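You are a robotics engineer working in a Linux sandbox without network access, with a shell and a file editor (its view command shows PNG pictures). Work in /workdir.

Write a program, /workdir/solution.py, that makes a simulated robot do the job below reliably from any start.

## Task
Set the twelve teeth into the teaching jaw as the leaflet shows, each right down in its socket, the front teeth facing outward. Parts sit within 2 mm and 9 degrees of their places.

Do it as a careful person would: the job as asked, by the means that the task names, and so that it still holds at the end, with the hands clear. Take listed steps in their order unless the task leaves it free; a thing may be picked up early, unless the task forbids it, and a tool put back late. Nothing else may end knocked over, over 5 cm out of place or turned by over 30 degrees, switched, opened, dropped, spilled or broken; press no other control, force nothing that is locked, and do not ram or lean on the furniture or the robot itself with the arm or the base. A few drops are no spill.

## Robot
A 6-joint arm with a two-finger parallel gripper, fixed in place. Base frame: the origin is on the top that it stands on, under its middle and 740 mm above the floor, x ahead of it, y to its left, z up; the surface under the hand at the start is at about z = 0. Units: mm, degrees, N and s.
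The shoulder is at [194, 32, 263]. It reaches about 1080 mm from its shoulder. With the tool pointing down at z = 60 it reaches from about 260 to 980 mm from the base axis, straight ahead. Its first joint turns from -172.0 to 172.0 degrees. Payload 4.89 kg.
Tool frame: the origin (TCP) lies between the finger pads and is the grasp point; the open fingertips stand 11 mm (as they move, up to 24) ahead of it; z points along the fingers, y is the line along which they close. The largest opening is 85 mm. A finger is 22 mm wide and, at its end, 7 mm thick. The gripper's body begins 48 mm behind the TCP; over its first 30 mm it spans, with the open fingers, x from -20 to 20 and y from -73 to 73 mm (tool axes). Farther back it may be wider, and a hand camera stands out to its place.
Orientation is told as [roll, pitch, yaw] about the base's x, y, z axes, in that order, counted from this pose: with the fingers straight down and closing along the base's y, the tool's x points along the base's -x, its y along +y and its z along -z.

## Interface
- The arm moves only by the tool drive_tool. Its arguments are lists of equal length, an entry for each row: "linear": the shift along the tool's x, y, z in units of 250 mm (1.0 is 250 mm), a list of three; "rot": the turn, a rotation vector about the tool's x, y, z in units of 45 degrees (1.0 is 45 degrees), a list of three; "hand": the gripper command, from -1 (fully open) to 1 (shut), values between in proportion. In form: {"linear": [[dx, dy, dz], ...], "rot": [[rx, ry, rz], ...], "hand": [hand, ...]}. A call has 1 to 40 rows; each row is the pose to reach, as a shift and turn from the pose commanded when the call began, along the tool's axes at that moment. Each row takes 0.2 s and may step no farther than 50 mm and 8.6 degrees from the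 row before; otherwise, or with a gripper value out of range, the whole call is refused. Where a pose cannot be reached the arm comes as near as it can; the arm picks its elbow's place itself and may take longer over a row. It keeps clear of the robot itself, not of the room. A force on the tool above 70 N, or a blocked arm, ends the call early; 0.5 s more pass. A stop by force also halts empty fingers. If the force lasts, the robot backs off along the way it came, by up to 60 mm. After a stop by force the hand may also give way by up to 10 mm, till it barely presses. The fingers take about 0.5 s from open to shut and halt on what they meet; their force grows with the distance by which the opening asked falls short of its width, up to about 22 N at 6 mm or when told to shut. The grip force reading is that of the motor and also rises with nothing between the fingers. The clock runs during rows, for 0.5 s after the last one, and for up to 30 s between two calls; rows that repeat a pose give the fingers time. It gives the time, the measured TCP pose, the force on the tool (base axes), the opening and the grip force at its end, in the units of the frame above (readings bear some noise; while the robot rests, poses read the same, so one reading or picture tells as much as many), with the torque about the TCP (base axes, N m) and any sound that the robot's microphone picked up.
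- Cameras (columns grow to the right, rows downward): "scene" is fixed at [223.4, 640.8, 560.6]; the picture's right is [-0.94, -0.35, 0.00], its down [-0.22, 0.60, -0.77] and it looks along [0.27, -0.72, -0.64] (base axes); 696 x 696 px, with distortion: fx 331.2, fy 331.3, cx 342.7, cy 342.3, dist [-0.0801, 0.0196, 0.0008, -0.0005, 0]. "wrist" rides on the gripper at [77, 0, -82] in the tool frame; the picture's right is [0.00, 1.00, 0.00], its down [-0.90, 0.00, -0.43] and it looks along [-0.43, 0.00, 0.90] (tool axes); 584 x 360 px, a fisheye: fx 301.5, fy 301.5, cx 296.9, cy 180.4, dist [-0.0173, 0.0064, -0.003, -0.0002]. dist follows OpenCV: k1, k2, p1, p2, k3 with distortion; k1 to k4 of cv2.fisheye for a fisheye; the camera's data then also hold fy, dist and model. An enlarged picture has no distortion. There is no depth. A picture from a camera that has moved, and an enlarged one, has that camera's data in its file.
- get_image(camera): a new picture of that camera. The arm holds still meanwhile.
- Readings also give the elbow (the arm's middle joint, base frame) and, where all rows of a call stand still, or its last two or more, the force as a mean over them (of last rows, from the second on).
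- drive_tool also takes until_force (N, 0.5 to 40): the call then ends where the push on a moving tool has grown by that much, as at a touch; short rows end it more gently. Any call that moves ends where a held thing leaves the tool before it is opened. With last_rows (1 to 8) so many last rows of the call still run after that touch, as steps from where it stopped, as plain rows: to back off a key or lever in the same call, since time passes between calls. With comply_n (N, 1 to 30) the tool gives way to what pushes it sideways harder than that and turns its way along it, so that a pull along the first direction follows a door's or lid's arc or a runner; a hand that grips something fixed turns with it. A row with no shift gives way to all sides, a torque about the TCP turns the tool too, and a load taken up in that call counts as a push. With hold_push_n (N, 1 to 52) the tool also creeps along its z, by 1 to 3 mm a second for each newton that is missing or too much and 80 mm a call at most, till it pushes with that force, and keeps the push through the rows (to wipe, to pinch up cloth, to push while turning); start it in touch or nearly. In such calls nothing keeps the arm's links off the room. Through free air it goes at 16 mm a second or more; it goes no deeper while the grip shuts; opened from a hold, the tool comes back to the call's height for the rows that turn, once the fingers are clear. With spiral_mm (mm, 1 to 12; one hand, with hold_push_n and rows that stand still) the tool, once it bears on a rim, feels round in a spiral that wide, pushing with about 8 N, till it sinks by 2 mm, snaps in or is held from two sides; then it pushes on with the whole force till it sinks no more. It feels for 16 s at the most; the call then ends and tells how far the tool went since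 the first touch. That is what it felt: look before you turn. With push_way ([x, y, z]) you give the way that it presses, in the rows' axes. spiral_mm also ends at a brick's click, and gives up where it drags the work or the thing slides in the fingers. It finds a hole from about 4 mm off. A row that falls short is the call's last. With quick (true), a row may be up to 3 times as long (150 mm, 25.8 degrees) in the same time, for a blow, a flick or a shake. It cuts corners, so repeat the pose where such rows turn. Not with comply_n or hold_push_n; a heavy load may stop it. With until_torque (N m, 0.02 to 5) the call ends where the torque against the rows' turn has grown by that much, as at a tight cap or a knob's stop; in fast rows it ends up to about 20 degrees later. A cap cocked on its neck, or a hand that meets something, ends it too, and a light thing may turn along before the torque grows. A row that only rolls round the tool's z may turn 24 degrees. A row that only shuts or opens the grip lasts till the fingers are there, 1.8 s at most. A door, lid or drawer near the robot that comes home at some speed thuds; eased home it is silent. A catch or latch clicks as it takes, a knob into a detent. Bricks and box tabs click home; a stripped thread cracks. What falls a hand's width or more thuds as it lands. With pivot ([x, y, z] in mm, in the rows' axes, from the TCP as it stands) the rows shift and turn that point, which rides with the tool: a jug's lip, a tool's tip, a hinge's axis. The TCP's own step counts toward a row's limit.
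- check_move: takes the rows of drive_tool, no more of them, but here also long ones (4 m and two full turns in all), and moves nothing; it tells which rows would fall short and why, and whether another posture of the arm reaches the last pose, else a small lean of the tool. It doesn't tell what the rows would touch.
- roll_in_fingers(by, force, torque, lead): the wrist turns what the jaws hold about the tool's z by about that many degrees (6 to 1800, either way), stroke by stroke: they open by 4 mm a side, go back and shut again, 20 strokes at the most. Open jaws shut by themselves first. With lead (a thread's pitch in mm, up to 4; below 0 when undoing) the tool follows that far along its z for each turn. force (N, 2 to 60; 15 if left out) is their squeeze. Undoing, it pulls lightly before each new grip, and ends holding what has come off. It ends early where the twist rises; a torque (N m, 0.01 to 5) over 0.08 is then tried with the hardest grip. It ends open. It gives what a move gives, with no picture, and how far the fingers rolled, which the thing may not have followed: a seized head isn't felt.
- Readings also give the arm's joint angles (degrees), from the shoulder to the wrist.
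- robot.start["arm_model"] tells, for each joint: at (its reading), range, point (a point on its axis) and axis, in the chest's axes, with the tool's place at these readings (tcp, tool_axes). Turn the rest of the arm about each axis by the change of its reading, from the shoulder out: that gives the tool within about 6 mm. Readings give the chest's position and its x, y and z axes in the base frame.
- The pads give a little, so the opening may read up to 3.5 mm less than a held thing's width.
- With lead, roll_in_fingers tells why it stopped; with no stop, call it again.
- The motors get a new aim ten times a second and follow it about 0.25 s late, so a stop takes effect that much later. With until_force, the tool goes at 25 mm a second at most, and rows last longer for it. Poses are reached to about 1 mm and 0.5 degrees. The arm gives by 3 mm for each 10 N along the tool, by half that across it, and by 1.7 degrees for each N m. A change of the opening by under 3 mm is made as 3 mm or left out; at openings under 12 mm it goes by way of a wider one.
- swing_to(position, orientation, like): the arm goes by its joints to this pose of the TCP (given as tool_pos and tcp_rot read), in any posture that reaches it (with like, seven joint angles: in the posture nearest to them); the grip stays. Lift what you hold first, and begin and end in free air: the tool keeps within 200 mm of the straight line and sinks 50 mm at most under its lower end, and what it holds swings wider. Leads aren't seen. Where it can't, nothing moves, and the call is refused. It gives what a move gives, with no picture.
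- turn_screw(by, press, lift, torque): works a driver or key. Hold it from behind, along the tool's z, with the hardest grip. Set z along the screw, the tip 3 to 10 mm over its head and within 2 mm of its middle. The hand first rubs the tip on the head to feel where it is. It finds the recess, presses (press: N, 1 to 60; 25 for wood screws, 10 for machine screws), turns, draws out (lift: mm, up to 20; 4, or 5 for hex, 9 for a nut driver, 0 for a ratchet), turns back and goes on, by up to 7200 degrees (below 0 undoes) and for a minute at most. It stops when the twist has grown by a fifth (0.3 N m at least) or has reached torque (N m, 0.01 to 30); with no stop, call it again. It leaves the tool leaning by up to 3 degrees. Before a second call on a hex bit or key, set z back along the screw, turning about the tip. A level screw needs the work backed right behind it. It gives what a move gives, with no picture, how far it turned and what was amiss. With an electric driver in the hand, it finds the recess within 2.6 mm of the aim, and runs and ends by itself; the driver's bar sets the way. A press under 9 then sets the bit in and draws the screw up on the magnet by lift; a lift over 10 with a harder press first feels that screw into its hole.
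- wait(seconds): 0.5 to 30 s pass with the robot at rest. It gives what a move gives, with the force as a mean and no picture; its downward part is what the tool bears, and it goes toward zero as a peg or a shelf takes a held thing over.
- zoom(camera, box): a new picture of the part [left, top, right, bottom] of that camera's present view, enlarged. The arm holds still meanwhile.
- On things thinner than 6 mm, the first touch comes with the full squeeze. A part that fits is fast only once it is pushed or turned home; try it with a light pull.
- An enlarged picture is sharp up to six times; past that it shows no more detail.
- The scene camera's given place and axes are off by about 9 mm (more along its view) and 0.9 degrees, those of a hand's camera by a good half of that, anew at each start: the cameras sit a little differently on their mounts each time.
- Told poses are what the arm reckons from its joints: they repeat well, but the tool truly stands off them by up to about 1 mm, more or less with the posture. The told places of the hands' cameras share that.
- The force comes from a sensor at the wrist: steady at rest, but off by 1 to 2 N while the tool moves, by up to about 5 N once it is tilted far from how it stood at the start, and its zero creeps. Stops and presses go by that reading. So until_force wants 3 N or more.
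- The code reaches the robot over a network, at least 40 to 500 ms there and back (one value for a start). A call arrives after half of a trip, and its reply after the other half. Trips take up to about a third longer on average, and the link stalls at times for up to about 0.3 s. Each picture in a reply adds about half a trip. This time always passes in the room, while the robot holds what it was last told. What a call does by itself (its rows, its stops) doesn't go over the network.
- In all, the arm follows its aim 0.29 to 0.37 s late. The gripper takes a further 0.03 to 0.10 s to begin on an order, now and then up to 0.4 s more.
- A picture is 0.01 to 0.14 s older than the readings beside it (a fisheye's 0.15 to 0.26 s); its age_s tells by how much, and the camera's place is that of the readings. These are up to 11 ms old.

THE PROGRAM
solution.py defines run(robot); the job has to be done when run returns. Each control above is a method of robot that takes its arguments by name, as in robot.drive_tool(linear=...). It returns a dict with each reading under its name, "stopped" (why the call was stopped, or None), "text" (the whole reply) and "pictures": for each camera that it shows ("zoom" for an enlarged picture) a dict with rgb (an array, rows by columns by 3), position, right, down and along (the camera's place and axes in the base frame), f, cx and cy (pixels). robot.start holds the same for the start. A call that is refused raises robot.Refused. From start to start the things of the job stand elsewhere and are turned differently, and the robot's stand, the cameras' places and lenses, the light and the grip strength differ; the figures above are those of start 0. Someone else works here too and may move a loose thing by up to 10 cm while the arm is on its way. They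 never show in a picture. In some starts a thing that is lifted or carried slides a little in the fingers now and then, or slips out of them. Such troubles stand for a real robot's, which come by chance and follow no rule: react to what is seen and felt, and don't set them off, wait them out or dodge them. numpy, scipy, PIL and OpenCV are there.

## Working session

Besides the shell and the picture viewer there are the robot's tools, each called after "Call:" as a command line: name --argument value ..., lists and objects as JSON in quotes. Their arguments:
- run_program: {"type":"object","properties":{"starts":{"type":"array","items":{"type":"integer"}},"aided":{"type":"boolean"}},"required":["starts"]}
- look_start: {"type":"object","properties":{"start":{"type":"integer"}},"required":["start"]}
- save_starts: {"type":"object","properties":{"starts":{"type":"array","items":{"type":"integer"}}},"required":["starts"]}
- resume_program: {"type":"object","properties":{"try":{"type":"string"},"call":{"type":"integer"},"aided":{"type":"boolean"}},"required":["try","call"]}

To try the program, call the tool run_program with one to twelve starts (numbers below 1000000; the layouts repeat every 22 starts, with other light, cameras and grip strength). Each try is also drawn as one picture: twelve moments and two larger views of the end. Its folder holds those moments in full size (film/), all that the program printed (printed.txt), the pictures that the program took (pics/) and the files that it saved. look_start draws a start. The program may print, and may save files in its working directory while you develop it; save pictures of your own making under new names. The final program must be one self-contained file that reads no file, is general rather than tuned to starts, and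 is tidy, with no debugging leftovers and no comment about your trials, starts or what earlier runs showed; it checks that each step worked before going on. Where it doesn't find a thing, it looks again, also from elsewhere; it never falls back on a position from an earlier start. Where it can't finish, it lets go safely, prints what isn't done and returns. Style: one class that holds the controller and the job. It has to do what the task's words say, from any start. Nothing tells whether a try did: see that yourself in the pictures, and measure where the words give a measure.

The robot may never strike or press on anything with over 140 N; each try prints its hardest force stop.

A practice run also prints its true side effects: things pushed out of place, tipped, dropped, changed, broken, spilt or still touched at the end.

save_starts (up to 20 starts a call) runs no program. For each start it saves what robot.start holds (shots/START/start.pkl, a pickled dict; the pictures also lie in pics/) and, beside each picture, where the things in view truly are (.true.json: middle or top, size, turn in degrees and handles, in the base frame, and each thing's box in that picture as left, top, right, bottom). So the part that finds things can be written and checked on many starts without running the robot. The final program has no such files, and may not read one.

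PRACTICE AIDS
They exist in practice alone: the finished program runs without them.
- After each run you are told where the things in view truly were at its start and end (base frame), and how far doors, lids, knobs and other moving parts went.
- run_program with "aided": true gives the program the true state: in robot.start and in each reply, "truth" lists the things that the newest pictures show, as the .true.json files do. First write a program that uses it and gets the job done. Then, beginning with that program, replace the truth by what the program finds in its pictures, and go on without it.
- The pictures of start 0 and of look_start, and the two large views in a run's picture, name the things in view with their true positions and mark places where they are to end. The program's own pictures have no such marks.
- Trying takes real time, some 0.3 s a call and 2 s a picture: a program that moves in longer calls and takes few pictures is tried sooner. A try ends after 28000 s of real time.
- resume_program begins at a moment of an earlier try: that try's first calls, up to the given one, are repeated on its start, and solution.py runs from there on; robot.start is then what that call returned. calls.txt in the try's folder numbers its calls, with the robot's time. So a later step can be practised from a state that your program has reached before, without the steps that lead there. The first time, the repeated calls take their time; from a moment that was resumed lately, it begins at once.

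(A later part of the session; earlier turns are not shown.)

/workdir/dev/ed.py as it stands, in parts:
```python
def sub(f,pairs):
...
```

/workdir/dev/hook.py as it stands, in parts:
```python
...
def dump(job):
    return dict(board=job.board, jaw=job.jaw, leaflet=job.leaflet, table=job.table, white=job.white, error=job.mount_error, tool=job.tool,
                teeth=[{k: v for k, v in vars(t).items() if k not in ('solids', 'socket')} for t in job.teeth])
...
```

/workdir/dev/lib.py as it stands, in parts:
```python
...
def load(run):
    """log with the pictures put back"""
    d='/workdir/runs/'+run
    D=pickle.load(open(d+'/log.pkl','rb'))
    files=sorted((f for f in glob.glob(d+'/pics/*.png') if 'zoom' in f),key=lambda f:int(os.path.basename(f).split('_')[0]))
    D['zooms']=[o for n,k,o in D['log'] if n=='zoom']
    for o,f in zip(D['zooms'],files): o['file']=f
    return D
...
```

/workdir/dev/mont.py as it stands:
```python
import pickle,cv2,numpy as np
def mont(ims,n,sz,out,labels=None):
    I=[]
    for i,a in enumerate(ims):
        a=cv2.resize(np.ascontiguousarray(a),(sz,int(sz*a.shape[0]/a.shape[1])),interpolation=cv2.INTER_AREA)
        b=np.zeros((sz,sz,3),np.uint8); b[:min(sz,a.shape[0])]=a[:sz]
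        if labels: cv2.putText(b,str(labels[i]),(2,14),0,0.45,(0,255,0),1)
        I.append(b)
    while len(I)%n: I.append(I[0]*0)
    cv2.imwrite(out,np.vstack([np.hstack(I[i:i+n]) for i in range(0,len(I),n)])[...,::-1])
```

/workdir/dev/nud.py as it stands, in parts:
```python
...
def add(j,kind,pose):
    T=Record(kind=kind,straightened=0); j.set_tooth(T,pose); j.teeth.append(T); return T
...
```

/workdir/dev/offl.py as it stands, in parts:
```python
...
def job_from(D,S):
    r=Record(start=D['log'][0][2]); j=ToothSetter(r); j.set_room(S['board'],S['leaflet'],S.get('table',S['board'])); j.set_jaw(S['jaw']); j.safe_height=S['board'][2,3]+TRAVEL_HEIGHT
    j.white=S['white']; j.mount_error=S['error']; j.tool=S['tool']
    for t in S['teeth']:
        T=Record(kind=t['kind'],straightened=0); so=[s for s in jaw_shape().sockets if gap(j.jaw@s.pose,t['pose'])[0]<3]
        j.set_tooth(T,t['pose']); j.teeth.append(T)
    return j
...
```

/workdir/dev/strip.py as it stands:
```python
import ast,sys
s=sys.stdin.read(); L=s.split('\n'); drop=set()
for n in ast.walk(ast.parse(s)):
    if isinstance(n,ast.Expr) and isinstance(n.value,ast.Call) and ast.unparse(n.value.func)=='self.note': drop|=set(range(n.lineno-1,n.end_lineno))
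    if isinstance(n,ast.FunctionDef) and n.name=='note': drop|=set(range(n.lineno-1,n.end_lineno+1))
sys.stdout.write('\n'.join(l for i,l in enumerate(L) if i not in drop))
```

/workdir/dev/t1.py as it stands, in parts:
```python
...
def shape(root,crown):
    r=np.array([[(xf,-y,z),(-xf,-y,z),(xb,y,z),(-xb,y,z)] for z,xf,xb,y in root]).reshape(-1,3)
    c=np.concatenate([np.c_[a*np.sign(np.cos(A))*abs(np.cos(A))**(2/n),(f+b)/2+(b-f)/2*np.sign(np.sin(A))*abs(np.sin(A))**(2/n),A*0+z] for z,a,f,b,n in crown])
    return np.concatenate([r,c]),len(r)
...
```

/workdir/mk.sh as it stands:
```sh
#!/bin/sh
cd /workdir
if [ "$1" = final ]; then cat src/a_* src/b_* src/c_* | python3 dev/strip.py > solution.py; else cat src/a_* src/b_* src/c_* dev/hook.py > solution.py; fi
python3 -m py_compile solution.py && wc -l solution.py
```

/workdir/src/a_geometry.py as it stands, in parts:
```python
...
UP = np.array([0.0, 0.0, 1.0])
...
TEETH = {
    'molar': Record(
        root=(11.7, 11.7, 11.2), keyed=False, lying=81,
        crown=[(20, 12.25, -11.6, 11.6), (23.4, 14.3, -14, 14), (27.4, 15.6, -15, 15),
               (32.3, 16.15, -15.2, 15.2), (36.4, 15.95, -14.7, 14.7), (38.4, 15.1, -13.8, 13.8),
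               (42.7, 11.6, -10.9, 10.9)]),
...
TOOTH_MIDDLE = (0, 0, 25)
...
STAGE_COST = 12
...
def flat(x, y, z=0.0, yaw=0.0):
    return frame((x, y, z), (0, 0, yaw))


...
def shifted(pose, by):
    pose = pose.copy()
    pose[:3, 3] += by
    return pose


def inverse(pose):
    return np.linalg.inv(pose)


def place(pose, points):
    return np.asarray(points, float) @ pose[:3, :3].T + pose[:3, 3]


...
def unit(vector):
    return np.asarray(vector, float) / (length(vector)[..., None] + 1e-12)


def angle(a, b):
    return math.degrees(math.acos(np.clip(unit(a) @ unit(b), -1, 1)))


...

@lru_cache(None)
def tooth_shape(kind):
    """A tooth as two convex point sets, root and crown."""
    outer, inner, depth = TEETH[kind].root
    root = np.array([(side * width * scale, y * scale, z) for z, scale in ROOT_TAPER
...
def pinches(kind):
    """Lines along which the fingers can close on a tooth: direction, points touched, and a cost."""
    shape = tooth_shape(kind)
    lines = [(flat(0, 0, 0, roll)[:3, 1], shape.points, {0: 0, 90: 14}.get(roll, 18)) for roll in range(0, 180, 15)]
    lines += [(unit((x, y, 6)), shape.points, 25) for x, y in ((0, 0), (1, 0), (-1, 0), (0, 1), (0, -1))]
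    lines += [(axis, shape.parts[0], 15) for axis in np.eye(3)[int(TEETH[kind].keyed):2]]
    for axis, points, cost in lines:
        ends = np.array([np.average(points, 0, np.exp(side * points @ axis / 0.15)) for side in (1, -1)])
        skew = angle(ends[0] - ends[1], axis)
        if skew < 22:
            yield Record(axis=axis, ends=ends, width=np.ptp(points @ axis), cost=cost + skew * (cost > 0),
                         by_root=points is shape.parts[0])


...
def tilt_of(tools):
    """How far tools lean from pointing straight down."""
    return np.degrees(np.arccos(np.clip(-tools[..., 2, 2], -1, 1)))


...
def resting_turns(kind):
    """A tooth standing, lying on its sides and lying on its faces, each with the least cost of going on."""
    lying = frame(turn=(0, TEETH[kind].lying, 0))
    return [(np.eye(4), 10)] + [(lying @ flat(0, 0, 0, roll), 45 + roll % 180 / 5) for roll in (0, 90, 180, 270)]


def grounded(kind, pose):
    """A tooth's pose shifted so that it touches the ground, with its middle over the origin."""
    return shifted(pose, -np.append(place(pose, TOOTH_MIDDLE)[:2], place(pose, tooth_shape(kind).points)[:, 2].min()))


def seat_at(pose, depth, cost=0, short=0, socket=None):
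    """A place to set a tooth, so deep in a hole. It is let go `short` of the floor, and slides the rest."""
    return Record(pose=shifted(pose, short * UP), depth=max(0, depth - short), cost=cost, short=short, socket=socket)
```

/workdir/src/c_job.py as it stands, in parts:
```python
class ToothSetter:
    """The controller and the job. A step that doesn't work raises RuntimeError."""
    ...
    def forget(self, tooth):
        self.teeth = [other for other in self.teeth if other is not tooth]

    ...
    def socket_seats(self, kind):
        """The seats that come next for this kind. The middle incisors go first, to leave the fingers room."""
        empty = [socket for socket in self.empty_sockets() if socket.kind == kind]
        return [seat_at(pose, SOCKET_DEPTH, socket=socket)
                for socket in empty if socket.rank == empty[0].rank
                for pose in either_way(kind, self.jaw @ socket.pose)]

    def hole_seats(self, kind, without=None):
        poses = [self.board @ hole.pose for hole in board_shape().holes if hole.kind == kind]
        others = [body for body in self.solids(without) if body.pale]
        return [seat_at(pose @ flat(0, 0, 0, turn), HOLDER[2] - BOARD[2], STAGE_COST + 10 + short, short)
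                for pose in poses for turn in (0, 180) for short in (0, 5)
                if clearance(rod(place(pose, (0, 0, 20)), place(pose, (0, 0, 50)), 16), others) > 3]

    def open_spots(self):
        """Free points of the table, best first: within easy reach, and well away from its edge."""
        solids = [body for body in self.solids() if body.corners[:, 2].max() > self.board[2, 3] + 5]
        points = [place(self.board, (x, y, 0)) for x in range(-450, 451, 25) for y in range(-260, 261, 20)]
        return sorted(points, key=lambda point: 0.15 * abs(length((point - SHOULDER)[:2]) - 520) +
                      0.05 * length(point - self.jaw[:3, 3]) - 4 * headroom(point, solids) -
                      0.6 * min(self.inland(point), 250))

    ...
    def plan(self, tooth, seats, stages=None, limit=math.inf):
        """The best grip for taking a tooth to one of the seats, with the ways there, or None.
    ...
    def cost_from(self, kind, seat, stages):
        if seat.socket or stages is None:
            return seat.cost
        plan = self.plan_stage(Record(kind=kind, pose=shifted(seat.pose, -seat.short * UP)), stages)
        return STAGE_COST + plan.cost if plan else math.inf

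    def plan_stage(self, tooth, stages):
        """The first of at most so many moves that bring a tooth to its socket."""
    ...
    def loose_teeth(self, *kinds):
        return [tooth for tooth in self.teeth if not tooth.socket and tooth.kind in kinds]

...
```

```bash
cd /workdir; ./mk.sh; grep -nE "plan|nudge|PRINT|found|check" runs/037_start321/notes.txt | tail -60 | cut -c1-170; cat dev/nud.py; cat dev/lib.py
```

```text
1895 solution.py
25:175 plan molar 11.80 socket 30.40 43.40 0.43
35:194 check 0.84 (0.91 0.78) (0.48 0.20 0.07) (0.30 -0.47 0.85)
36:194 plan premolar 9.89 socket 23.20 36.20 0.33
46:212 check 0.87 (0.90 0.84) (-0.40 0.05 0.05) (0.14 0.38 -0.82)
47:212 plan premolar 9.83 socket 23.20 36.20 0.08
57:232 check 0.91 (0.96 0.87) (0.04 -0.25 0.08) (0.16 0.04 0.15)
58:232 plan premolar 15.88 socket 23.20 36.20 0.11
68:251 check 0.89 (0.92 0.86) (-0.45 -0.33 0.24) (0.07 0.28 0.07)
69:251 plan premolar 107.48 0 23.20 36.20 12.50
75:272 check 0.74 (0.74 0.75) (0.03 0.29 -0.58) (-1.22 -0.11 -0.56)
76:272 plan premolar 52.83 socket 23.20 36.20 60.90
86:292 check 0.84 (0.83 0.84) (-0.20 0.27 0.31) (0.20 -0.08 0.24)
87:292 plan canine 15.68 socket 21.15 34.15 0.09
97:312 check 0.93 (0.96 0.91) (-0.49 -0.25 0.51) (0.07 0.07 0.01)
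98:312 plan canine 15.75 socket 21.15 34.15 0.38
108:331 check 0.93 (0.94 0.92) (0.18 0.06 0.28) (-0.16 0.08 0.12)
109:331 plan incisor 20.18 socket 17.10 30.10 0.21
119:351 check 0.93 (0.94 0.93) (0.08 -0.30 0.08) (0.22 -0.15 0.63)
120:351 plan incisor 20.30 socket 17.10 30.10 0.08
130:371 check 0.93 (0.93 0.93) (-0.25 -0.04 0.06) (-0.25 0.05 0.13)
131:371 plan incisor 22.50 socket 17.10 30.10 0.03
141:391 check 0.89 (0.86 0.92) (-0.35 0.27 0.18) (0.02 0.07 0.26)
142:391 plan incisor 226.98 0 17.59 22.59 13.91
148:410 check 0.90 (0.92 0.89) (-0.07 -0.70 0.35) (0.73 -0.43 -0.56)
149:410 nudge (598.42 -92.16 26.16) (629.42 -92.16 26.16) 30.00
150:430 found incisor 0.90 0.33 3
151:430 nudge (620.12 -97.15 25.82) (651.12 -97.15 25.82) 30.00
152:452 found incisor 0.90 0.33 3
153:452 nudge (642.12 -101.53 26.11) (673.12 -101.53 26.11) 30.00
154:474 found incisor 0.90 0.34 3
155:474 plan incisor 169.09 0 47.92 60.92 2.57
161:497 check 0.92 (0.92 0.91) (0.39 -0.58 0.39) (0.11 -0.22 -0.02)
162:497 nudge (555.98 -75.73 26.12) (586.98 -75.73 26.12) 30.00
163:518 found incisor 0.93 0.36 3
164:518 nudge (581.95 -76.85 26.03) (612.95 -76.85 26.03) 30.00
165:540 found incisor 0.93 0.38 3
166:540 nudge (608.05 -77.06 26.09) (639.05 -77.06 26.09) 30.00
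167:562 found incisor 0.92 0.38 3
168:562 nudge (633.83 -77.52 26.08) (664.83 -77.52 26.08) 30.00
169:584 found incisor 0.92 0.39 3
170:584 plan incisor 169.66 0 47.92 60.92 2.75
176:601 check 0.92 (0.93 0.91) (0.84 -0.35 -0.02) (0.22 -0.27 0.20)
177:601 nudge (561.21 -79.94 28.29) (584.95 -60.01 28.29) 30.00
178:622 found incisor 0.89 0.35 3
179:622 plan incisor 122.79 0 17.10 30.10 23.37
185:640 check 0.82 (0.77 0.86) (-0.13 0.30 0.48) (-0.19 0.05 0.67)
186:640 plan incisor 23.37 socket 17.10 30.10 0.20
196:657 check 0.90 (0.88 0.92) (0.05 0.23 0.27) (-0.27 -0.29 0.10)
198:668 check 0.77 (0.88 0.78 0.73 0.62) (-0.27 0.04 -0.45) (-0.20 -0.41 -1.18)
199:668 check 0.74 (0.80 0.55 0.82 0.63) (0.58 0.71 0.31) (3.45 -1.36 0.03)
200:668 check 0.82 (0.85 0.92 0.77 0.75) (-0.46 -0.10 0.05) (-0.88 -0.31 -1.76)
201:668 check 0.77 (0.78 0.86 0.85 0.62) (0.17 -0.16 0.05) (0.22 -0.41 -0.06)
202:668 check 0.73 (0.74 0.80 0.74 0.65) (-0.62 -0.41 0.17) (-1.00 0.41 -2.66)
203:668 check 0.80 (0.82 0.91 0.85 0.65) (-0.18 0.24 0.07) (-0.03 -0.05 0.29)
204:668 check 0.82 (0.78 0.88 0.83 0.78) (-0.61 -0.51 0.39) (0.11 0.19 -1.27)
205:668 check 0.80 (0.91 0.81 0.78 0.76) (0.24 0.17 0.31) (0.16 0.32 -0.54)
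206:668 check 0.85 (0.86 0.83 0.91 0.82) (0.23 -0.22 0.09) (0.04 0.06 0.71)
207:668 check 0.86 (0.84 0.90 0.79 0.89) (-0.22 0.00 0.20) (0.07 -0.02 1.17)
208:668 check 0.74 (0.32 0.80 0.66 0.77) (-0.50 0.20 0.14) (0.01 0.03 0.07)
209:668 check 0.82 (0.89 0.84 0.78 0.79) (-0.05 0.22 0.24) (-0.03 0.05 0.54)
exec(open('/workdir/dev/offl.py').read().split("if __name__")[0])
def state_at(run,call):
    """job with the last scene before the call, and the tooth last found"""
    D=load(run); plans=[N for N in D['notes'] if N['w'][0]=='plan']
    k=max(i for i,N in enumerate(plans) if N['call']<call); j=job_from(D,D['scenes'][k])
    j.teeth=[t for t in j.teeth if gap(t.pose,plans[k]['pose'])[0]>1]
    return D,j
def add(j,kind,pose):
    T=Record(kind=kind,straightened=0); j.set_tooth(T,pose); j.teeth.append(T); return T
def play(j,T,n=12,say=True):
    for k in range(n):
        t=time.time(); p=j.next_move(T.kind)
        if p:
            if say: print('plan',round(p.cost),p.seat.depth,'%.0fs'%(time.time()-t))
            return k
        q=j.plan_nudge(T)
        if not q:
            if say: print('STUCK',place(T.pose,TOOTH_MIDDLE),'%.0fs'%(time.time()-t))
            return -1
        if say: print('nudge',q.start,q.way,round(q.opening),round(tilt_of(q.down[0])),'%.0fs'%(time.time()-t),flush=True)
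        j.nudges.append((q.start,q.way)); j.set_tooth(T,shifted(T.pose,(60 if q.opening else 22)*q.way))
    return n
import sys,pickle,json,glob,time
sys.path.insert(0,'/workdir/dev')
from mont import mont
for _f in sorted(glob.glob('/workdir/src/[a-c]_*.py')): exec(compile(open(_f).read(),_f,'exec'))
np.set_printoptions(precision=2,suppress=True,linewidth=160)
def things(s):
    th={}
    for c in ('scene','wrist'):
        for t in json.load(open(f'/workdir/shots/{s}/pics/000_{c}.true.json'))['things']: th[(t['name'],tuple(t['centre']))]=t
    return list(th.values())
import os
def load(run):
    """log with the pictures put back"""
    d='/workdir/runs/'+run
    D=pickle.load(open(d+'/log.pkl','rb'))
    files=sorted((f for f in glob.glob(d+'/pics/*.png') if 'zoom' in f),key=lambda f:int(os.path.basename(f).split('_')[0]))
    D['zooms']=[o for n,k,o in D['log'] if n=='zoom']
    for o,f in zip(D['zooms'],files): o['file']=f
    return D
def rgb_of(o): return cv2.imread(o['file'])[...,::-1].copy()
def view_of(o,error=np.eye(4),white=None):
    p=o['pictures']['zoom']; told=camera_pose(p)
    v=Record(told=told,camera=told@error,f=p['f'],centre=np.array([p['cx'],p['cy']]),colour=cv2.GaussianBlur(np.float32(rgb_of(o))/255,(0,0),.8),hand=[])
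    if white is not None: add_layers(v,white)
    return v
def u8(a,g=1):
    a=np.uint8(255*np.clip(a,0,1)**g); return np.ascontiguousarray(np.dstack([a]*3) if a.ndim==2 else a)
def dots(im,view,pts,col=(0,255,0),r=1):
    for p in project(view,pts)[0]:
        if abs(p).max()<1e4: cv2.circle(im,(int(round(p[0]*16)),int(round(p[1]*16))),int(r*16),col,-1,cv2.LINE_AA,4)
def yaw_of(pose):
    return math.degrees(math.atan2(pose[1, 0], pose[0, 0]))
```

```bash
cd /workdir && cat dev/offl.py; cat > dev/q321.py <<'E'
exec(open('/workdir/dev/nud.py').read())
D=load('037_start321'); plans=[N for N in D['notes'] if N['w'][0]=='plan']
k=[i for i,N in enumerate(plans) if N['call']==391][0]
j=job_from(D,D['scenes'][k]); T=j.loose_teeth('incisor')[0]
print('tooth',T.pose.round(2), 'board',place(inverse(j.board),place(T.pose,TOOTH_MIDDLE)))
t=time.time(); p=j.plan_stage(T,3); print(p and (p.cost,p.seat.pose.round(2)),time.time()-t)
for N in D['notes']:
    if N['call']>391 and N['w'][0] in('check','found') and N['call']<660: print(N['call'],N['w'][0],place(N['pose'],TOOTH_MIDDLE),'z',N['pose'][:3,2],'y',N['pose'][:3,1],'board',place(inverse(j.board),place(N['pose'],TOOTH_MIDDLE)))
E
python3 dev/q321.py
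```

```text
exec(open('/workdir/dev/lib.py').read())
def job_from(D,S):
    r=Record(start=D['log'][0][2]); j=ToothSetter(r); j.set_room(S['board'],S['leaflet'],S.get('table',S['board'])); j.set_jaw(S['jaw']); j.safe_height=S['board'][2,3]+TRAVEL_HEIGHT
    j.white=S['white']; j.mount_error=S['error']; j.tool=S['tool']
    for t in S['teeth']:
        T=Record(kind=t['kind'],straightened=0); so=[s for s in jaw_shape().sockets if gap(j.jaw@s.pose,t['pose'])[0]<3]
        j.set_tooth(T,t['pose']); j.teeth.append(T)
    return j
def simulate(j,verbose=True):
    ok=True
    for kind in TEETH:
        for _ in range(14):
            if not j.socket_seats(kind): break
            t=time.time(); p=j.next_move(kind)
            if p is None: print(kind,'NO PLAN %.1fs'%(time.time()-t),[(place(inverse(j.board),place(x.pose,TOOTH_MIDDLE)).round(),x.pose[2,:3]) for x in j.teeth if x.kind==kind and not x.socket]); ok=False; break
            g=inverse(p.tooth.pose)@p.take.empty[0]
            if verbose or p.cost>45 or time.time()-t>3: print(p.tooth.kind,'socket' if p.seat.socket else p.seat.depth,'cost %.0f w %.1f open %.1f tilts %.0f %.0f'%(p.cost,p.width,p.take.opening,tilt_of(p.take.empty[0]),tilt_of(p.seat.pose@g)),'y',g[:3,1],'tip',place(g,(0,0,fingertip(p.width))),'%.1fs'%(time.time()-t))
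            j.set_tooth(p.tooth,shifted(p.seat.pose,-p.seat.short*UP))
    return ok
if __name__=='__main__':
    for run in sys.argv[1:]:
        D=load(run); print('==',run); simulate(job_from(D,D['scenes'][0] if D.get('scenes') else D['state']),len(sys.argv)==2)
tooth [[   0.66    0.35   -0.66  739.85]
 [  -0.54   -0.39   -0.75 -398.82]
 [  -0.52    0.85   -0.07   10.15]
 [   0.      0.      0.      1.  ]] board [-208.14  133.43    8.37]
None 1.2916054725646973
410 check [633.01 -98.21   8.6 ] z [-0.67 -0.74 -0.08] y [ 0.35 -0.41  0.84] board [ -99.47 -180.02    8.56]
430 found [ 650.34 -103.2     8.18] z [-0.43 -0.9  -0.07] y [ 0.45 -0.28  0.85] board [-117.05 -176.05    8.14]
452 found [ 672.31 -107.58    8.45] z [-0.42 -0.9  -0.07] y [ 0.46 -0.28  0.84] board [-139.24 -172.96    8.41]
474 found [ 693.41 -112.12    8.35] z [-0.43 -0.9  -0.07] y [ 0.46 -0.28  0.84] board [-160.57 -169.65    8.31]
497 check [584.84 -75.73   8.46] z [ 0.08 -0.99 -0.07] y [ 0.54 -0.02  0.84] board [ -50.07 -199.66    8.42]
518 found [610.85 -76.85   8.39] z [ 0.07 -1.   -0.07] y [ 0.54 -0.02  0.84] board [ -76.1  -200.06    8.34]
540 found [636.94 -77.06   8.44] z [ 0.07 -1.   -0.07] y [ 0.53 -0.02  0.85] board [-102.16 -201.36    8.4 ]
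562 found [662.73 -77.52   8.43] z [ 0.07 -1.   -0.07] y [ 0.54 -0.02  0.84] board [-127.93 -202.4     8.39]
584 found [688.55 -77.79   8.3 ] z [ 0.09 -0.99 -0.07] y [ 0.54 -0.01  0.84] board [-153.73 -203.64    8.26]
601 check [585.31 -75.27   8.44] z [ 0.08 -0.99 -0.07] y [ 0.53 -0.01  0.84] board [ -50.51 -200.15    8.4 ]
622 found [606.96 -67.25   6.65] z [ 0.32 -0.94  0.13] y [ 0.95  0.3  -0.1 ] board [ -71.66 -209.42    6.61]
640 check [ 683.42 -101.49   25.52] z [-0. -0.  1.] y [-0.49 -0.87 -0.  ] board [-149.98 -179.68   25.48]
657 check [ 553.49 -216.47   55.32] z [ 0.   -0.01  1.  ] y [-0.72 -0.69 -0.  ] board [-26.96 -57.34  55.27]
```

```bash
cd /workdir && cat > dev/q321b.py <<'E'
exec(open('/workdir/dev/nud.py').read())
D=load('037_start321'); plans=[N for N in D['notes'] if N['w'][0]=='plan']
def table_seats(self, kind, attitude=None):
    spot = self.open_spots()[0]
    turns = resting_turns(kind) + ([] if attitude is None else [(attitude, 100)])
    return [seat_at(flat(*spot, yaw) @ grounded(kind, turn), 0, STAGE_COST + cost + 5*(short-1), short)
            for turn, cost in turns for yaw in range(0, 360, 30) for short in (SH if abs(turn[2,2])<0.5 else (1,))]
ToothSetter.table_seats=table_seats
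for SH in ((1,),(1,3),(1,5)):
  for call in (391,474,584):
    k=[i for i,N in enumerate(plans) if N['call']==call][0]
    j=job_from(D,D['scenes'][k]); T=j.loose_teeth('incisor')[0]
    t=time.time(); p=j.plan_stage(T,3); print(SH,call,p and (round(p.cost),p.width,p.seat.short,p.seat.pose[2,:3].round(2),round(tilt_of(p.take.empty[0]))),round(time.time()-t,1))
E
python3 dev/q321b.py
```

```text
(1,) 391 None 1.3
(1,) 474 None 0.9
(1,) 584 None 0.9
(1, 3) 391 None 0.9
(1, 3) 474 None 0.9
(1, 3) 584 None 0.9
(1, 5) 391 None 1.0
(1, 5) 474 None 0.9
(1, 5) 584 None 0.9
```

```bash
cd /workdir && cat > dev/q321c.py <<'E'
exec(open('/workdir/dev/nud.py').read())
D=load('037_start321'); plans=[N for N in D['notes'] if N['w'][0]=='plan']
for kind in TEETH: print(kind,[(p.axis.round(2).tolist(),round(p.width,1),round(p.cost)) for p in pinches(kind)])
k=[i for i,N in enumerate(plans) if N['call']==584][0]
j=job_from(D,D['scenes'][k]); T=j.loose_teeth('incisor')[0]
spot=j.open_spots()[0]
for turn,c in resting_turns('incisor'):
  for short in (1,4):
    seats=[seat_at(flat(*spot, yaw) @ grounded('incisor', turn), 0, STAGE_COST + c, short) for yaw in range(0,360,30)]
    p=j.plan(T,seats)
    j.forget(T); on=[j.cost_from('incisor',s,2) for s in seats[::3]]; j.teeth.append(T)
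    print(turn[2,:3],short,p and (round(p.cost),p.width),np.round(on))
E
python3 dev/q321c.py
```

```text
molar [([0.0, 1.0, 0.0], np.float64(30.4), 0), ([-0.26, 0.97, 0.0], np.float64(32.1), 32), ([-0.5, 0.87, 0.0], np.float64(33.9), 27), ([-0.71, 0.71, 0.0], np.float64(34.9), 21), ([-0.87, 0.5, 0.0], np.float64(34.8), 22), ([-0.97, 0.26, 0.0], np.float64(33.6), 28), ([-1.0, 0.0, 0.0], np.float64(32.3), 14), ([-0.97, -0.26, 0.0], np.float64(33.6), 28), ([-0.87, -0.5, 0.0], np.float64(34.8), 22), ([-0.71, -0.71, 0.0], np.float64(34.9), 21), ([-0.5, -0.87, 0.0], np.float64(33.9), 27), ([-0.26, -0.97, 0.0], np.float64(32.1), 32), ([0.0, 0.0, 1.0], np.float64(42.7), 25), ([0.16, 0.0, 0.99], np.float64(45.0), 37), ([-0.16, 0.0, 0.99], np.float64(45.0), 37), ([0.0, 0.16, 0.99], np.float64(44.8), 36), ([0.0, -0.16, 0.99], np.float64(44.8), 36), ([1.0, 0.0, 0.0], np.float64(23.4), 15), ([0.0, 1.0, 0.0], np.float64(22.4), 15)]
premolar [([0.0, 1.0, 0.0], np.float64(23.2), 0), ([-0.26, 0.97, 0.0], np.float64(23.9), 25), ([-0.5, 0.87, 0.0], np.float64(24.5), 20), ([-0.71, 0.71, 0.0], np.float64(24.3), 24), ([-0.87, 0.5, 0.0], np.float64(23.3), 30), ([-0.97, 0.26, 0.0], np.float64(21.8), 34), ([-1.0, 0.0, 0.0], np.float64(20.4), 14), ([-0.97, -0.26, 0.0], np.float64(21.8), 34), ([-0.87, -0.5, 0.0], np.float64(23.3), 30), ([-0.71, -0.71, 0.0], np.float64(24.3), 24), ([-0.5, -0.87, 0.0], np.float64(24.5), 20), ([-0.26, -0.97, 0.0], np.float64(23.9), 25), ([0.0, 0.0, 1.0], np.float64(44.3), 25), ([0.16, 0.0, 0.99], np.float64(44.5), 29), ([-0.16, 0.0, 0.99], np.float64(44.5), 29), ([0.0, 0.16, 0.99], np.float64(45.7), 30), ([0.0, -0.16, 0.99], np.float64(45.7), 30), ([1.0, 0.0, 0.0], np.float64(11.9), 15), ([0.0, 1.0, 0.0], np.float64(16.3), 15)]
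canine [([0.0, 1.0, 0.0], np.float64(21.2), 0), ([-0.26, 0.97, 0.0], np.float64(21.8), 25), ([-0.5, 0.87, 0.0], np.float64(22.2), 20), ([-0.71, 0.71, 0.0], np.float64(22.2), 21), ([-0.87, 0.5, 0.0], np.float64(21.8), 26), ([-0.97, 0.26, 0.0], np.float64(20.8), 30), ([-1.0, 0.0, 0.0], np.float64(19.8), 14), ([-0.97, -0.26, 0.0], np.float64(20.8), 30), ([-0.87, -0.5, 0.0], np.float64(21.8), 26), ([-0.71, -0.71, 0.0], np.float64(22.2), 21), ([-0.5, -0.87, 0.0], np.float64(22.2), 20), ([-0.26, -0.97, 0.0], np.float64(21.8), 25), ([0.0, 0.0, 1.0], np.float64(52.5), 27), ([0.16, 0.0, 0.99], np.float64(52.5), 30), ([-0.16, 0.0, 0.99], np.float64(52.5), 30), ([0.0, 0.16, 0.99], np.float64(52.3), 31), ([0.0, -0.16, 0.99], np.float64(52.9), 28), ([0.0, 1.0, 0.0], np.float64(16.6), 15)]
incisor [([0.0, 1.0, 0.0], np.float64(17.1), 0), ([-0.26, 0.97, 0.0], np.float64(17.5), 24), ([-0.5, 0.87, 0.0], np.float64(17.7), 22), ([-0.71, 0.71, 0.0], np.float64(17.6), 22), ([-1.0, 0.0, 0.0], np.float64(16.6), 14), ([-0.71, -0.71, 0.0], np.float64(17.6), 22), ([-0.5, -0.87, 0.0], np.float64(17.7), 22), ([-0.26, -0.97, 0.0], np.float64(17.5), 24), ([0.0, 0.0, 1.0], np.float64(46.8), 28), ([0.16, 0.0, 0.99], np.float64(47.9), 28), ([-0.16, 0.0, 0.99], np.float64(47.9), 28), ([0.0, 0.16, 0.99], np.float64(46.5), 33), ([0.0, -0.16, 0.99], np.float64(47.4), 26), ([0.0, 1.0, 0.0], np.float64(13.6), 15)]
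[0. 0. 1.] 1 None [35. 35. 35. 35.]
[0. 0. 1.] 4 None [35. 35. 35. 35.]
[-1.   0.   0.1] 1 None [105. 105. 112. 112.]
[-1.   0.   0.1] 4 None [105. 105. 112. 112.]
[-0.   1.   0.1] 1 None [114. 114. 115. 115.]
[-0.   1.   0.1] 4 None [114. 114. 115. 115.]
[1.  0.  0.1] 1 None [105. 105. 112. 112.]
[1.  0.  0.1] 4 None [105. 105. 112. 112.]
[ 0.  -1.   0.1] 1 None [101. 101. 102. 103.]
[ 0.  -1.   0.1] 4 None [101. 101. 102. 103.]
```

```bash
cd /workdir && grep -E "plan|nudge|PRINT" runs/034_start211/notes.txt | tail -6; grep -E "plan|nudge|PRINT" runs/028_start123/notes.txt | tail -6; cp -r src keep/src_039; python3 - <<'E'
exec(open('dev/ed.py').read())
sub('a',[(("def seat_at(","socket=socket)"),'''def seat_at(pose, depth, cost=0, short=0, socket=None):
    """A place to set a tooth, so deep in a hole. It is let go `short` of the floor, and sinks the rest."""
    return Record(pose=shifted(pose, short * UP), rest=pose, depth=depth, cost=cost, socket=socket)''')])
E
tail -5 src/a_geometry.py; grep -n "short\|\.depth" src/c_job.py; cat dev/ed.py
```

```text
819 plan incisor 146.71 0 17.10 30.10 6.85
838 plan incisor 100.20 0 17.10 30.10 33.50
857 plan incisor 23.95 socket 17.10 30.10 0.44
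864 PRINT Trouble: the arm stopped on its way: stopped in row 10: the held thing left the tool; the commanded pose is now the measured one.
882 plan incisor 97.34 11 17.10 30.10 54.54
903 plan incisor 23.88 socket 17.10 30.10 0.15
396 plan incisor 22.56 socket 17.10 30.10 0.30
416 nudge (760.77 -405.34 32.32) (727.88 -417.31 32.32) 15.00
436 nudge (738.33 -407.35 33.18) (709.20 -417.95 33.18) 30.00
457 plan incisor 177.15 0 17.10 22.10 4.98
476 plan incisor 96.27 11 17.10 30.10 55.52
496 plan incisor 22.68 socket 17.10 30.10 0.61
def seat_at(pose, depth, cost=0, short=0, socket=None):
    """A place to set a tooth, so deep in a hole. It is let go `short` of the floor, and sinks the rest."""
    return Record(pose=shifted(pose, short * UP), rest=pose, depth=depth, cost=cost, socket=socket)socket=socket)


91:                return 'it fell short'
473:        return [seat_at(pose @ flat(0, 0, 0, turn), HOLDER[2] - BOARD[2], STAGE_COST + 10 + short, short)
474:                for pose in poses for turn in (0, 180) for short in (0, 5)
507:                seat.pose, tooth_shape(kind).points)[:, 2].min() - seat.depth
532:        plan = self.plan_stage(Record(kind=kind, pose=shifted(seat.pose, -seat.short * UP)), stages)
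763:            elif seat.depth:
773:        above = np.clip(self.tool[2, 3] - goal[2, 3], 1, seat.depth + 3)
774:        way = along([self.tool, shifted(goal, above * UP), shifted(goal, (-0.8 if seat.depth else -1.8) * UP)], 2)
775:        self.drive(way + way[-1:], until_force=9 if seat.depth else 3.5)
787:            if seat.depth:
789:            if self.sink(seat) < max(seat.depth - 7, 6) or not self.still_held():
849:        self.note('plan', plan.tooth.kind, plan.cost, 'socket' if plan.seat.socket else plan.seat.depth, plan.width,
865:        self.set_tooth(tooth, shifted(seat.pose, -seat.short * UP))
def sub(f,pairs):
    f={'a':'/workdir/src/a_geometry.py','b':'/workdir/src/b_vision.py','c':'/workdir/src/c_job.py'}.get(f,f)
    s=open(f).read()
    for a,b in pairs:
        if isinstance(a,tuple):
            i=s.index(a[0]); j=s.index(a[1],i); s=s[:i]+b+s[j:]
        else:
            assert a in s,a
            s=s.replace(a,b)
    open(f,'w').write(s)
```

```bash
cd /workdir && cp keep/src_039/a_geometry.py src/ && python3 - <<'E'
exec(open('dev/ed.py').read())
sub('a',[("    return Record(pose=shifted(pose, short * UP), depth=max(0, depth - short), cost=cost, short=short, socket=socket)",
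"    return Record(pose=shifted(pose, short * UP), depth=max(0, depth - short), brim=depth - short, cost=cost,\n                  short=short, socket=socket)")])
sub('c',[("[:, 2].min() - seat.depth\n","[:, 2].min() - seat.brim\n")])
E
python3 dev/q321b.py; python3 dev/q321c.py | tail -10
```

```text
Still running in the background as job /tmp/bash_jobs.1000/41f2c562b09f (pid 8436).
```

```bash
cd /workdir && cat /tmp/bash_jobs.1000/41f2c562b09f/stdout; cat /tmp/bash_jobs.1000/41f2c562b09f/stderr; ps aux | grep python | head; which py-spy
```

```text
agent     8461  0.0  0.0   4320  2652 ?        S    04:57   0:00 grep pythonwhich: no py-spy in (/usr/local/sbin:/usr/local/bin:/usr/sbin:/usr/bin:/sbin:/bin)
```

```bash
cd /workdir && kill -- -$(cat /tmp/bash_jobs.1000/41f2c562b09f/pid); (echo "import faulthandler; faulthandler.dump_traceback_later(60,exit=True)"; cat dev/q321b.py) > /tmp/q.py; python3 -u /tmp/q.py 2>&1 | tail -30
```

```text
(1,) 391 None 1.4
Timeout (0:01:00)!
Thread 0x00007f3de0556780 (most recent call first):
  File "/workdir/src/a_geometry.py", line 203 in clearance
  File "/workdir/src/c_job.py", line 438 in way_up
  File "/workdir/src/c_job.py", line 449 in passage
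  File "/workdir/src/c_job.py", line 522 in plan
  File "/workdir/src/c_job.py", line 538 in plan_stage
  File "/workdir/src/c_job.py", line 532 in cost_from
  File "/workdir/src/c_job.py", line 513 in <lambda>
  File "/workdir/src/c_job.py", line 524 in plan
  File "/workdir/src/c_job.py", line 541 in plan_stage
  File "/tmp/q.py", line 14 in <module>
```

```bash
cd /workdir && grep -h "^cpu" runs/03[47]_*/printed.txt | tr '\n' ';'; cat > /tmp/q2.py <<'E'
exec(open('/workdir/dev/nud.py').read())
D=load('037_start321'); plans=[N for N in D['notes'] if N['w'][0]=='plan']
k=[i for i,N in enumerate(plans) if N['call']==474][0]
j=job_from(D,D['scenes'][k]); T=j.loose_teeth('incisor')[0]
S=j.table_seats('incisor')
for s in S[::5]:
    t=time.time(); c=j.cost_from('incisor',s,2); print(s.pose[2,:3],round(c,1),round(time.time()-t,1),flush=True)
E
timeout 200 python3 /tmp/q2.py
```

```text
cpu 190 seated 12;cpu 302 seated 11;cpu 49 seated 12;cpu 196 seated 12;cpu 130 seated 11;cpu 109 seated 12;cpu 68 seated 12;cpu 45 seated 12;cpu 46 seated 12;cpu 181 seated 12;cpu 92 seated 12;cpu 133 seated 12;cpu 128 seated 12;cpu 7 seated 0;cpu 4 seated 0;cpu 120 seated 12;cpu 87 seated 12;cpu 113 seated 12;cpu 127 seated 12;cpu 152 seated 12;cpu 61 seated 12;cpu 209 seated 12;cpu 96 seated 12;cpu 110 seated 12;[0. 0. 1.] 35.3 0.8
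[0. 0. 1.] 35.3 0.3
[0. 0. 1.] 35.3 0.3
[-1.   0.   0.1] 104.9 2.3
[-1.   0.   0.1] 116.2 0.4
[-0.   1.   0.1] 113.5 7.9
[-0.   1.   0.1] 114.6 5.4
[-0.   1.   0.1] 113.5 7.7
[1.  0.  0.1] 104.9 2.3
[1.  0.  0.1] 111.9 1.7
[ 0.  -1.   0.1] 102.3 10.1
[ 0.  -1.   0.1] 102.3 14.3
```

```bash
cd /workdir && cat dev/stage.py; cat > dev/rest.py <<'E'
exec(open('/workdir/dev/nud.py').read())
R={k:[] for k in TEETH}
for d in sorted(glob.glob('/workdir/runs/02[4-9]_*')+glob.glob('/workdir/runs/03*')):
    if not os.path.exists(d+'/log.pkl'): continue
    D=pickle.load(open(d+'/log.pkl','rb'))
    for N in D['notes']:
        if N['w'][0] in('found','check') and 'pose' in N and N['pose'][2,2]<0.9:
            kind=N['w'][1] if N['w'][0]=='found' else N['kind']; up=N['pose'][2,:3].copy(); up[0]=abs(up[0])
            if not TEETH[kind].keyed: up[1]=abs(up[1])
            for r in R[kind]:
                if angle(r[0],up)<5: r[1]+=1; break
            else: R[kind].append([up,1])
for k in R:
    for up,n in sorted(R[k],key=lambda r:math.atan2(r[0][1],r[0][0])): print(k,up,round(math.degrees(math.atan2(up[1],up[0]))),n)
pickle.dump(R,open('/workdir/dev/rest.pkl','wb'))
E
python3 dev/rest.py
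```

```text
exec(open('/workdir/dev/offl.py').read().split("if __name__")[0])
runs=[os.path.basename(d) for d in sorted(glob.glob('/workdir/runs/02[4578]_*')+glob.glob('/workdir/runs/03[34]_*'))][int(sys.argv[1])::2]
for run in sys.argv[2:] or runs:
    D=load(run); plans=[N for N in D['notes'] if N['w'][0]=='plan']
    for k,N in enumerate(plans):
        if N['w'][3]!=0: continue
        S=D['scenes'][k]; j=job_from(D,S); j.reading=dict(opening=30)
        T=min(j.teeth,key=lambda t:gap(t.pose,N['pose'])[0]); t=time.time()
        p=j.plan_stage(T,3); s=j.open_spots()[0]
        print(run,k,T.kind,round(N['w'][2]),'->',p and (round(p.cost),p.seat.depth),place(inverse(j.board),s)[:2],round(j.inland(s)),round(length((s-SHOULDER)[:2])),'%.0fs'%(time.time()-t),flush=True)
molar [0.98 0.   0.2 ] 0 27
molar [0.87 0.49 0.04] 30 7
molar [ 0.    0.01 -1.  ] 79 3
molar [0.01 0.99 0.13] 89 41
premolar [0.99 0.03 0.17] 2 34
premolar [ 0.95  0.19 -0.24] 11 3
premolar [0.06 0.99 0.12] 87 14
canine [ 0.05 -0.99  0.13] -87 2
canine [ 0.45 -0.8  -0.41] -61 2
canine [ 0.98 -0.12  0.16] -7 15
canine [ 0.99 -0.04  0.13] -2 3
canine [0.83 0.18 0.53] 12 4
canine [ 0.49  0.87 -0.06] 61 2
canine [0.   0.99 0.12] 90 2
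incisor [ 0.04 -1.    0.09] -88 2
incisor [ 0.59 -0.81  0.08] -54 2
incisor [ 0.99 -0.12  0.12] -7 23
incisor [ 1.   -0.02  0.1 ] -1 15
incisor [ 0.93  0.36 -0.01] 21 1
incisor [0.91 0.41 0.08] 25 1
incisor [ 0.54  0.84 -0.07] 57 23
incisor [ 0.24  0.97 -0.03] 76 17
incisor [0.14 0.67 0.73] 78 1
incisor [0.12 0.99 0.01] 83 1
incisor [0.01 0.78 0.62] 89 1
incisor [0.01 1.   0.1 ] 90 1
```

```bash
cd /workdir && cat > dev/rest2.py <<'E'
exec(open('/workdir/dev/nud.py').read())
R=pickle.load(open('/workdir/dev/rest.pkl','rb'))
D=load('037_start321'); j=job_from(D,D['scenes'][-1]); j.teeth=[t for t in j.teeth if t.socket]
spot=j.open_spots()[0]; other=spot+(-100,0,0)
for kind in R:
  for up,n in sorted(R[kind],key=lambda r:math.atan2(r[0][1],r[0][0])):
    if abs(up[2])>0.3: continue
    P=np.eye(4); a=unit(np.cross(up,UP)); P[:3,:3]=np.array([a,np.cross(up,a),up])
    T=add(j,kind,flat(*other,40)@grounded(kind,P)); out=[]
    p=j.plan(T,j.hole_seats(kind)); out.append('hole %s'%(p and round(p.cost)))
    for short in (0.001,1,4):
        row=[]
        for turn,c in resting_turns(kind):
            p=j.plan(T,[seat_at(flat(*spot, yaw) @ grounded(kind, turn), 0, 0, short) for yaw in range(0,360,60)]); row.append(p and round(p.cost))
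        out.append('%g:%s'%(short,row))
    print(kind,round(math.degrees(math.atan2(up[1],up[0]))),*out,flush=True); j.forget(T)
E
timeout 550 python3 dev/rest2.py
```

```text
molar 0 hole 58 0.001:[35, None, None, 17, None] 1:[35, None, None, 17, None] 4:[35, None, 101, 17, 84]
molar 30 hole 90 0.001:[68, None, 65, 46, None] 1:[68, None, 65, 46, None] 4:[68, None, 59, 44, None]
molar 89 hole 73 0.001:[53, 107, 33, 91, None] 1:[53, 93, 33, 86, None] 4:[53, 82, 33, 73, None]
premolar 2 hole 70 0.001:[48, None, None, 25, None] 1:[48, None, None, 23, None] 4:[48, None, None, 23, None]
premolar 11 hole 90 0.001:[63, None, 175, 39, None] 1:[63, None, 116, 36, None] 4:[63, None, 88, 36, None]
premolar 87 hole 81 0.001:[60, None, 35, None, None] 1:[60, None, 35, None, None] 4:[58, None, 35, 177, None]
canine -87 hole 89 0.001:[60, None, None, None, 35] 1:[60, None, None, None, 35] 4:[57, 194, None, 157, 35]
canine -7 hole 88 0.001:[58, None, None, 28, 211] 1:[58, None, None, 28, 144] 4:[58, None, None, 28, 90]
canine -2 hole 82 0.001:[53, None, None, 25, None] 1:[53, None, None, 25, None] 4:[53, None, None, 25, 116]
canine 61 hole 104 0.001:[87, None, 77, 85, None] 1:[87, None, 76, 80, None] 4:[87, None, 68, 73, None]
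canine 90 hole 90 0.001:[60, None, 35, None, None] 1:[60, None, 35, None, None] 4:[58, None, 35, None, None]
incisor -88 hole 82 0.001:[60, None, None, None, 36] 1:[60, None, None, None, 36] 4:[60, None, None, None, 36]
incisor -54 hole None 0.001:[92, None, None, None, 75] 1:[92, None, None, None, 70] 4:[92, None, None, 87, 65]
incisor -7 hole None 0.001:[91, None, None, 39, None] 1:[91, None, None, 39, None] 4:[91, None, None, 39, None]
incisor -1 hole 99 0.001:[60, None, None, 32, None] 1:[60, None, None, 32, None] 4:[60, None, None, 33, None]
incisor 21 hole 122 0.001:[89, None, 133, 72, None] 1:[89, None, 113, 67, None] 4:[89, None, 82, 57, None]
incisor 25 hole 113 0.001:[83, None, 102, 84, None] 1:[83, None, 82, 66, None] 4:[83, None, 71, 59, None]
incisor 57 hole 187 0.001:[144, None, None, None, None] 1:[144, None, 146, None, None] 4:[144, None, 78, 91, None]
incisor 76 hole None 0.001:[None, None, None, None, None] 1:[None, None, 121, None, None] 4:[None, None, 67, None, None]
incisor 83 hole 181 0.001:[165, None, 54, None, None] 1:[160, None, 54, None, None] 4:[159, None, 54, None, None]
incisor 90 hole 91 0.001:[68, None, 44, None, None] 1:[69, None, 42, None, None] 4:[69, None, 42, None, None]
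```

```bash
cd /workdir && cat > /tmp/q3.py <<'E'
exec(open('/workdir/dev/nud.py').read())
for d in sorted(glob.glob('/workdir/runs/02[4-9]_*')+glob.glob('/workdir/runs/03*')):
    if not os.path.exists(d+'/log.pkl'): continue
    D=pickle.load(open(d+'/log.pkl','rb')); out=[]
    for N in D['notes']:
        if N['w'][0] in('found','check','plan') and 'pose' in N and abs(N['pose'][2,2])<0.3:
            kind=N['w'][1] if N['w'][0]!='check' else N['kind']; up=N['pose'][2,:3]
            if kind=='incisor' and up[1]>0.7: out.append('%d %s %.0f/%.0f'%(N['call'],N['w'][0][0],math.degrees(math.atan2(up[1],abs(up[0]))),math.degrees(up[2]))+(' [%s]'%N['text'][13:] if N['w'][0]=='plan' else ''))
    if out: print(d[14:],int(d.split('start')[1])%22,'; '.join(out))
E
python3 /tmp/q3.py
```

```text
024_start27 5 131 f 57/-4; 417 f 58/-4; 435 f 58/-4
028_start123 13 102 f 58/-4; 436 f 76/-2
034_start211 13 103 f 59/-4; 408 f 75/-1; 429 f 76/-1; 448 f 75/-2; 467 f 77/-1; 487 f 76/-1; 507 f 76/-1; 526 f 76/-1; 545 f 77/-1; 564 f 76/-1; 583 f 77/-1; 602 f 76/-1; 621 f 77/-1; 640 f 58/-4; 659 f 58/-4; 678 f 76/-1; 698 f 76/-1; 716 f 58/-4; 734 f 58/-4; 752 f 76/-1; 781 f 76/-1; 799 f 58/-4
034_start214 16 407 f 83/0; 407 p 83/0 [172.47 0 16.60 29.60 6.70]; 425 c 90/6; 425 p 90/6 [100.51 16 16.60 29.60 54.33]
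037_start313 5 139 f 57/-4; 375 p 57/-4 [182.76 0 47.92 60.92 12.98]; 395 c 57/-4; 395 p 57/-4 [179.70 11 17.59 22.59 36.38]
037_start321 13 103 f 58/-4; 391 p 58/-4 [226.98 0 17.59 22.59 13.91]; 410 c 58/-4; 430 f 58/-4; 452 f 58/-4; 474 f 58/-4; 474 p 58/-4 [169.09 0 47.92 60.92 2.57]; 497 c 58/-4; 518 f 58/-4; 540 f 58/-4; 562 f 58/-4; 584 f 58/-4; 584 p 58/-4 [169.66 0 47.92 60.92 2.75]; 601 c 58/-4
```

```bash
cd /workdir && cat > /tmp/q4.py <<'E'
exec(open('/workdir/dev/lib.py').read())
for kind in ('incisor','canine','premolar'):
  P=tooth_shape(kind).points
  for roll in (0,15,30,45,60,75,90):
    for dz in (np.arange(-.1,.101,.02) if kind=='incisor' and roll in(60,75) else (0,)):
        axis=unit(flat(0,0,0,roll)[:3,1]+dz*UP)
        ends=np.array([np.average(P,0,np.exp(s*P@axis/0.15)) for s in (1,-1)])
        print(kind,roll,round(dz,2),'w %.2f skew %.0f'%(np.ptp(P@axis),angle(ends[0]-ends[1],axis)),ends.round(1).tolist())
E
python3 /tmp/q4.py
```

```text
incisor 0 0 w 17.10 skew 0 [[0.0, 8.5, 26.6], [-0.0, -8.4, 26.7]]
incisor 15 0 w 17.51 skew 6 [[-3.1, 8.2, 27.0], [3.1, -8.1, 26.9]]
incisor 30 0 w 17.70 skew 4 [[-4.5, 7.6, 28.4], [4.5, -7.5, 27.3]]
incisor 45 0 w 17.59 skew 4 [[-5.8, 6.6, 30.8], [6.0, -6.1, 31.9]]
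incisor 60 -0.1 w 18.68 skew 42 [[-6.0, 5.9, 27.5], [8.0, -3.2, 45.9]]
incisor 60 -0.08 w 18.31 skew 40 [[-6.2, 5.8, 28.8], [8.0, -3.3, 45.4]]
incisor 60 -0.06 w 18.04 skew 37 [[-6.4, 5.7, 30.0], [8.0, -3.4, 44.6]]
incisor 60 -0.04 w 17.79 skew 34 [[-6.5, 5.6, 31.0], [7.9, -3.6, 43.5]]
incisor 60 -0.02 w 17.58 skew 30 [[-6.6, 5.5, 31.6], [7.8, -3.8, 41.9]]
incisor 60 0.0 w 17.43 skew 25 [[-6.7, 5.5, 32.0], [7.6, -4.1, 39.9]]
incisor 60 0.02 w 17.32 skew 18 [[-6.7, 5.5, 32.1], [7.4, -4.5, 37.2]]
incisor 60 0.04 w 17.29 skew 16 [[-6.7, 5.4, 32.2], [6.5, -5.4, 27.7]]
incisor 60 0.06 w 17.71 skew 48 [[-6.7, 5.4, 32.3], [5.2, -6.6, 12.5]]
incisor 60 0.08 w 18.13 skew 50 [[-6.8, 5.4, 32.4], [5.1, -6.8, 10.4]]
incisor 60 0.1 w 18.53 skew 49 [[-6.8, 5.3, 32.6], [5.0, -6.8, 10.2]]
incisor 75 -0.1 w 18.17 skew 40 [[-7.0, 4.2, 29.8], [8.1, -2.9, 46.3]]
incisor 75 -0.08 w 17.91 skew 38 [[-7.1, 4.1, 31.0], [8.1, -2.9, 46.1]]
incisor 75 -0.06 w 17.64 skew 37 [[-7.2, 4.0, 31.7], [8.1, -2.9, 45.7]]
incisor 75 -0.04 w 17.37 skew 36 [[-7.3, 3.9, 32.3], [8.1, -3.0, 45.0]]
incisor 75 -0.02 w 17.14 skew 34 [[-7.4, 3.7, 32.9], [8.1, -3.0, 44.1]]
incisor 75 0.0 w 16.93 skew 30 [[-7.5, 3.3, 33.7], [8.1, -3.1, 42.9]]
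incisor 75 0.02 w 16.71 skew 22 [[-7.6, 2.7, 35.0], [8.0, -3.3, 41.2]]
incisor 75 0.04 w 16.58 skew 11 [[-7.7, 1.7, 36.9], [7.9, -3.4, 39.3]]
incisor 75 0.06 w 16.56 skew 8 [[-7.9, 0.5, 39.5], [7.7, -3.6, 36.2]]
incisor 75 0.08 w 16.84 skew 49 [[-8.0, -0.6, 42.0], [6.2, -5.4, 21.6]]
incisor 75 0.1 w 17.46 skew 61 [[-8.1, -1.4, 43.9], [5.1, -6.7, 11.0]]
incisor 90 0 w 16.60 skew 0 [[-8.2, -2.0, 42.5], [8.2, -2.0, 42.5]]
canine 0 0 w 21.15 skew 0 [[0.0, 10.6, 27.6], [-0.0, -10.3, 27.7]]
canine 15 0 w 21.78 skew 7 [[-4.1, 10.2, 27.9], [4.1, -10.0, 27.9]]
canine 30 0 w 22.23 skew 2 [[-5.9, 9.4, 29.1], [5.9, -9.2, 29.0]]
canine 45 0 w 22.18 skew 3 [[-7.4, 8.2, 32.0], [7.4, -8.0, 31.9]]
canine 60 0 w 21.78 skew 8 [[-8.6, 6.8, 33.9], [8.6, -6.5, 34.1]]
canine 75 0 w 20.78 skew 12 [[-9.4, 4.9, 34.3], [9.4, -4.5, 35.7]]
canine 90 0 w 19.80 skew 0 [[-9.8, -0.1, 36.3], [9.8, -0.1, 36.3]]
premolar 0 0 w 23.20 skew 0 [[0.0, 11.5, 32.8], [-0.0, -11.5, 32.8]]
premolar 15 0 w 23.94 skew 7 [[-4.5, 11.1, 33.2], [4.5, -11.1, 33.2]]
premolar 30 0 w 24.49 skew 2 [[-6.4, 10.4, 33.6], [6.4, -10.4, 33.6]]
premolar 45 0 w 24.27 skew 6 [[-7.7, 9.3, 33.8], [7.7, -9.3, 33.8]]
premolar 60 0 w 23.29 skew 12 [[-8.7, 7.9, 34.1], [8.7, -7.9, 34.1]]
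premolar 75 0 w 21.75 skew 16 [[-9.6, 5.8, 34.5], [9.6, -5.8, 34.5]]
premolar 90 0 w 20.40 skew 0 [[-10.1, 0.0, 34.8], [10.1, 0.0, 34.8]]
```

```bash
cd /workdir && cp keep/src_039/* src/ && python3 - <<'E'
exec(open('dev/ed.py').read())
sub('a',[(("    for axis, points, cost in lines:","\n\n@lru_cache(None)\ndef grips"),'''    for line, points, cost in lines:
        for axis in (unit(line + rise * UP) for rise in (0, 0.05, -0.05, 0.03, -0.03)):
            ends = np.array([np.average(points, 0, np.exp(side * points @ axis / 0.15)) for side in (1, -1)])
            skew = angle(ends[0] - ends[1], axis)
            if skew < 22:
                yield Record(axis=axis, ends=ends, width=np.ptp(points @ axis), cost=cost + skew * (cost > 0),
                             by_root=points is shape.parts[0])
                break
''')])
E
sed -i 's/for short in (0.001,1,4)/for short in (1,)/' dev/rest2.py; timeout 550 python3 dev/rest2.py | grep incisor; python3 - <<'E'
exec(open('/workdir/dev/lib.py').read())
for k in TEETH: print(k,len(list(pinches(k))),[(p.axis.round(2).tolist(),round(p.cost)) for p in pinches(k) if 0<abs(p.axis[2])<.1])
E
```

```text
incisor -88 hole 82 1:[60, None, None, None, 36]
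incisor -54 hole 123 1:[92, None, None, None, 70]
incisor -7 hole None 1:[91, None, None, 39, None]
incisor -1 hole 99 1:[60, None, None, 32, None]
incisor 21 hole 122 1:[89, None, 113, 67, None]
incisor 25 hole 113 1:[83, None, 82, 66, None]
incisor 57 hole 118 1:[144, None, None, None, None]
incisor 76 hole 107 1:[95, None, 69, None, None]
incisor 83 hole 167 1:[155, None, 54, None, None]
incisor 90 hole 91 1:[69, None, 42, None, None]
molar 19 []
premolar 19 []
canine 18 []
incisor 18 [([-0.87, 0.5, 0.03], 29), ([-0.96, 0.26, 0.05], 21), ([-0.96, -0.26, -0.05], 21), ([-0.87, -0.5, -0.03], 29)]
```

```bash
cd /workdir; ./mk.sh
```

```text
1897 solution.py
```

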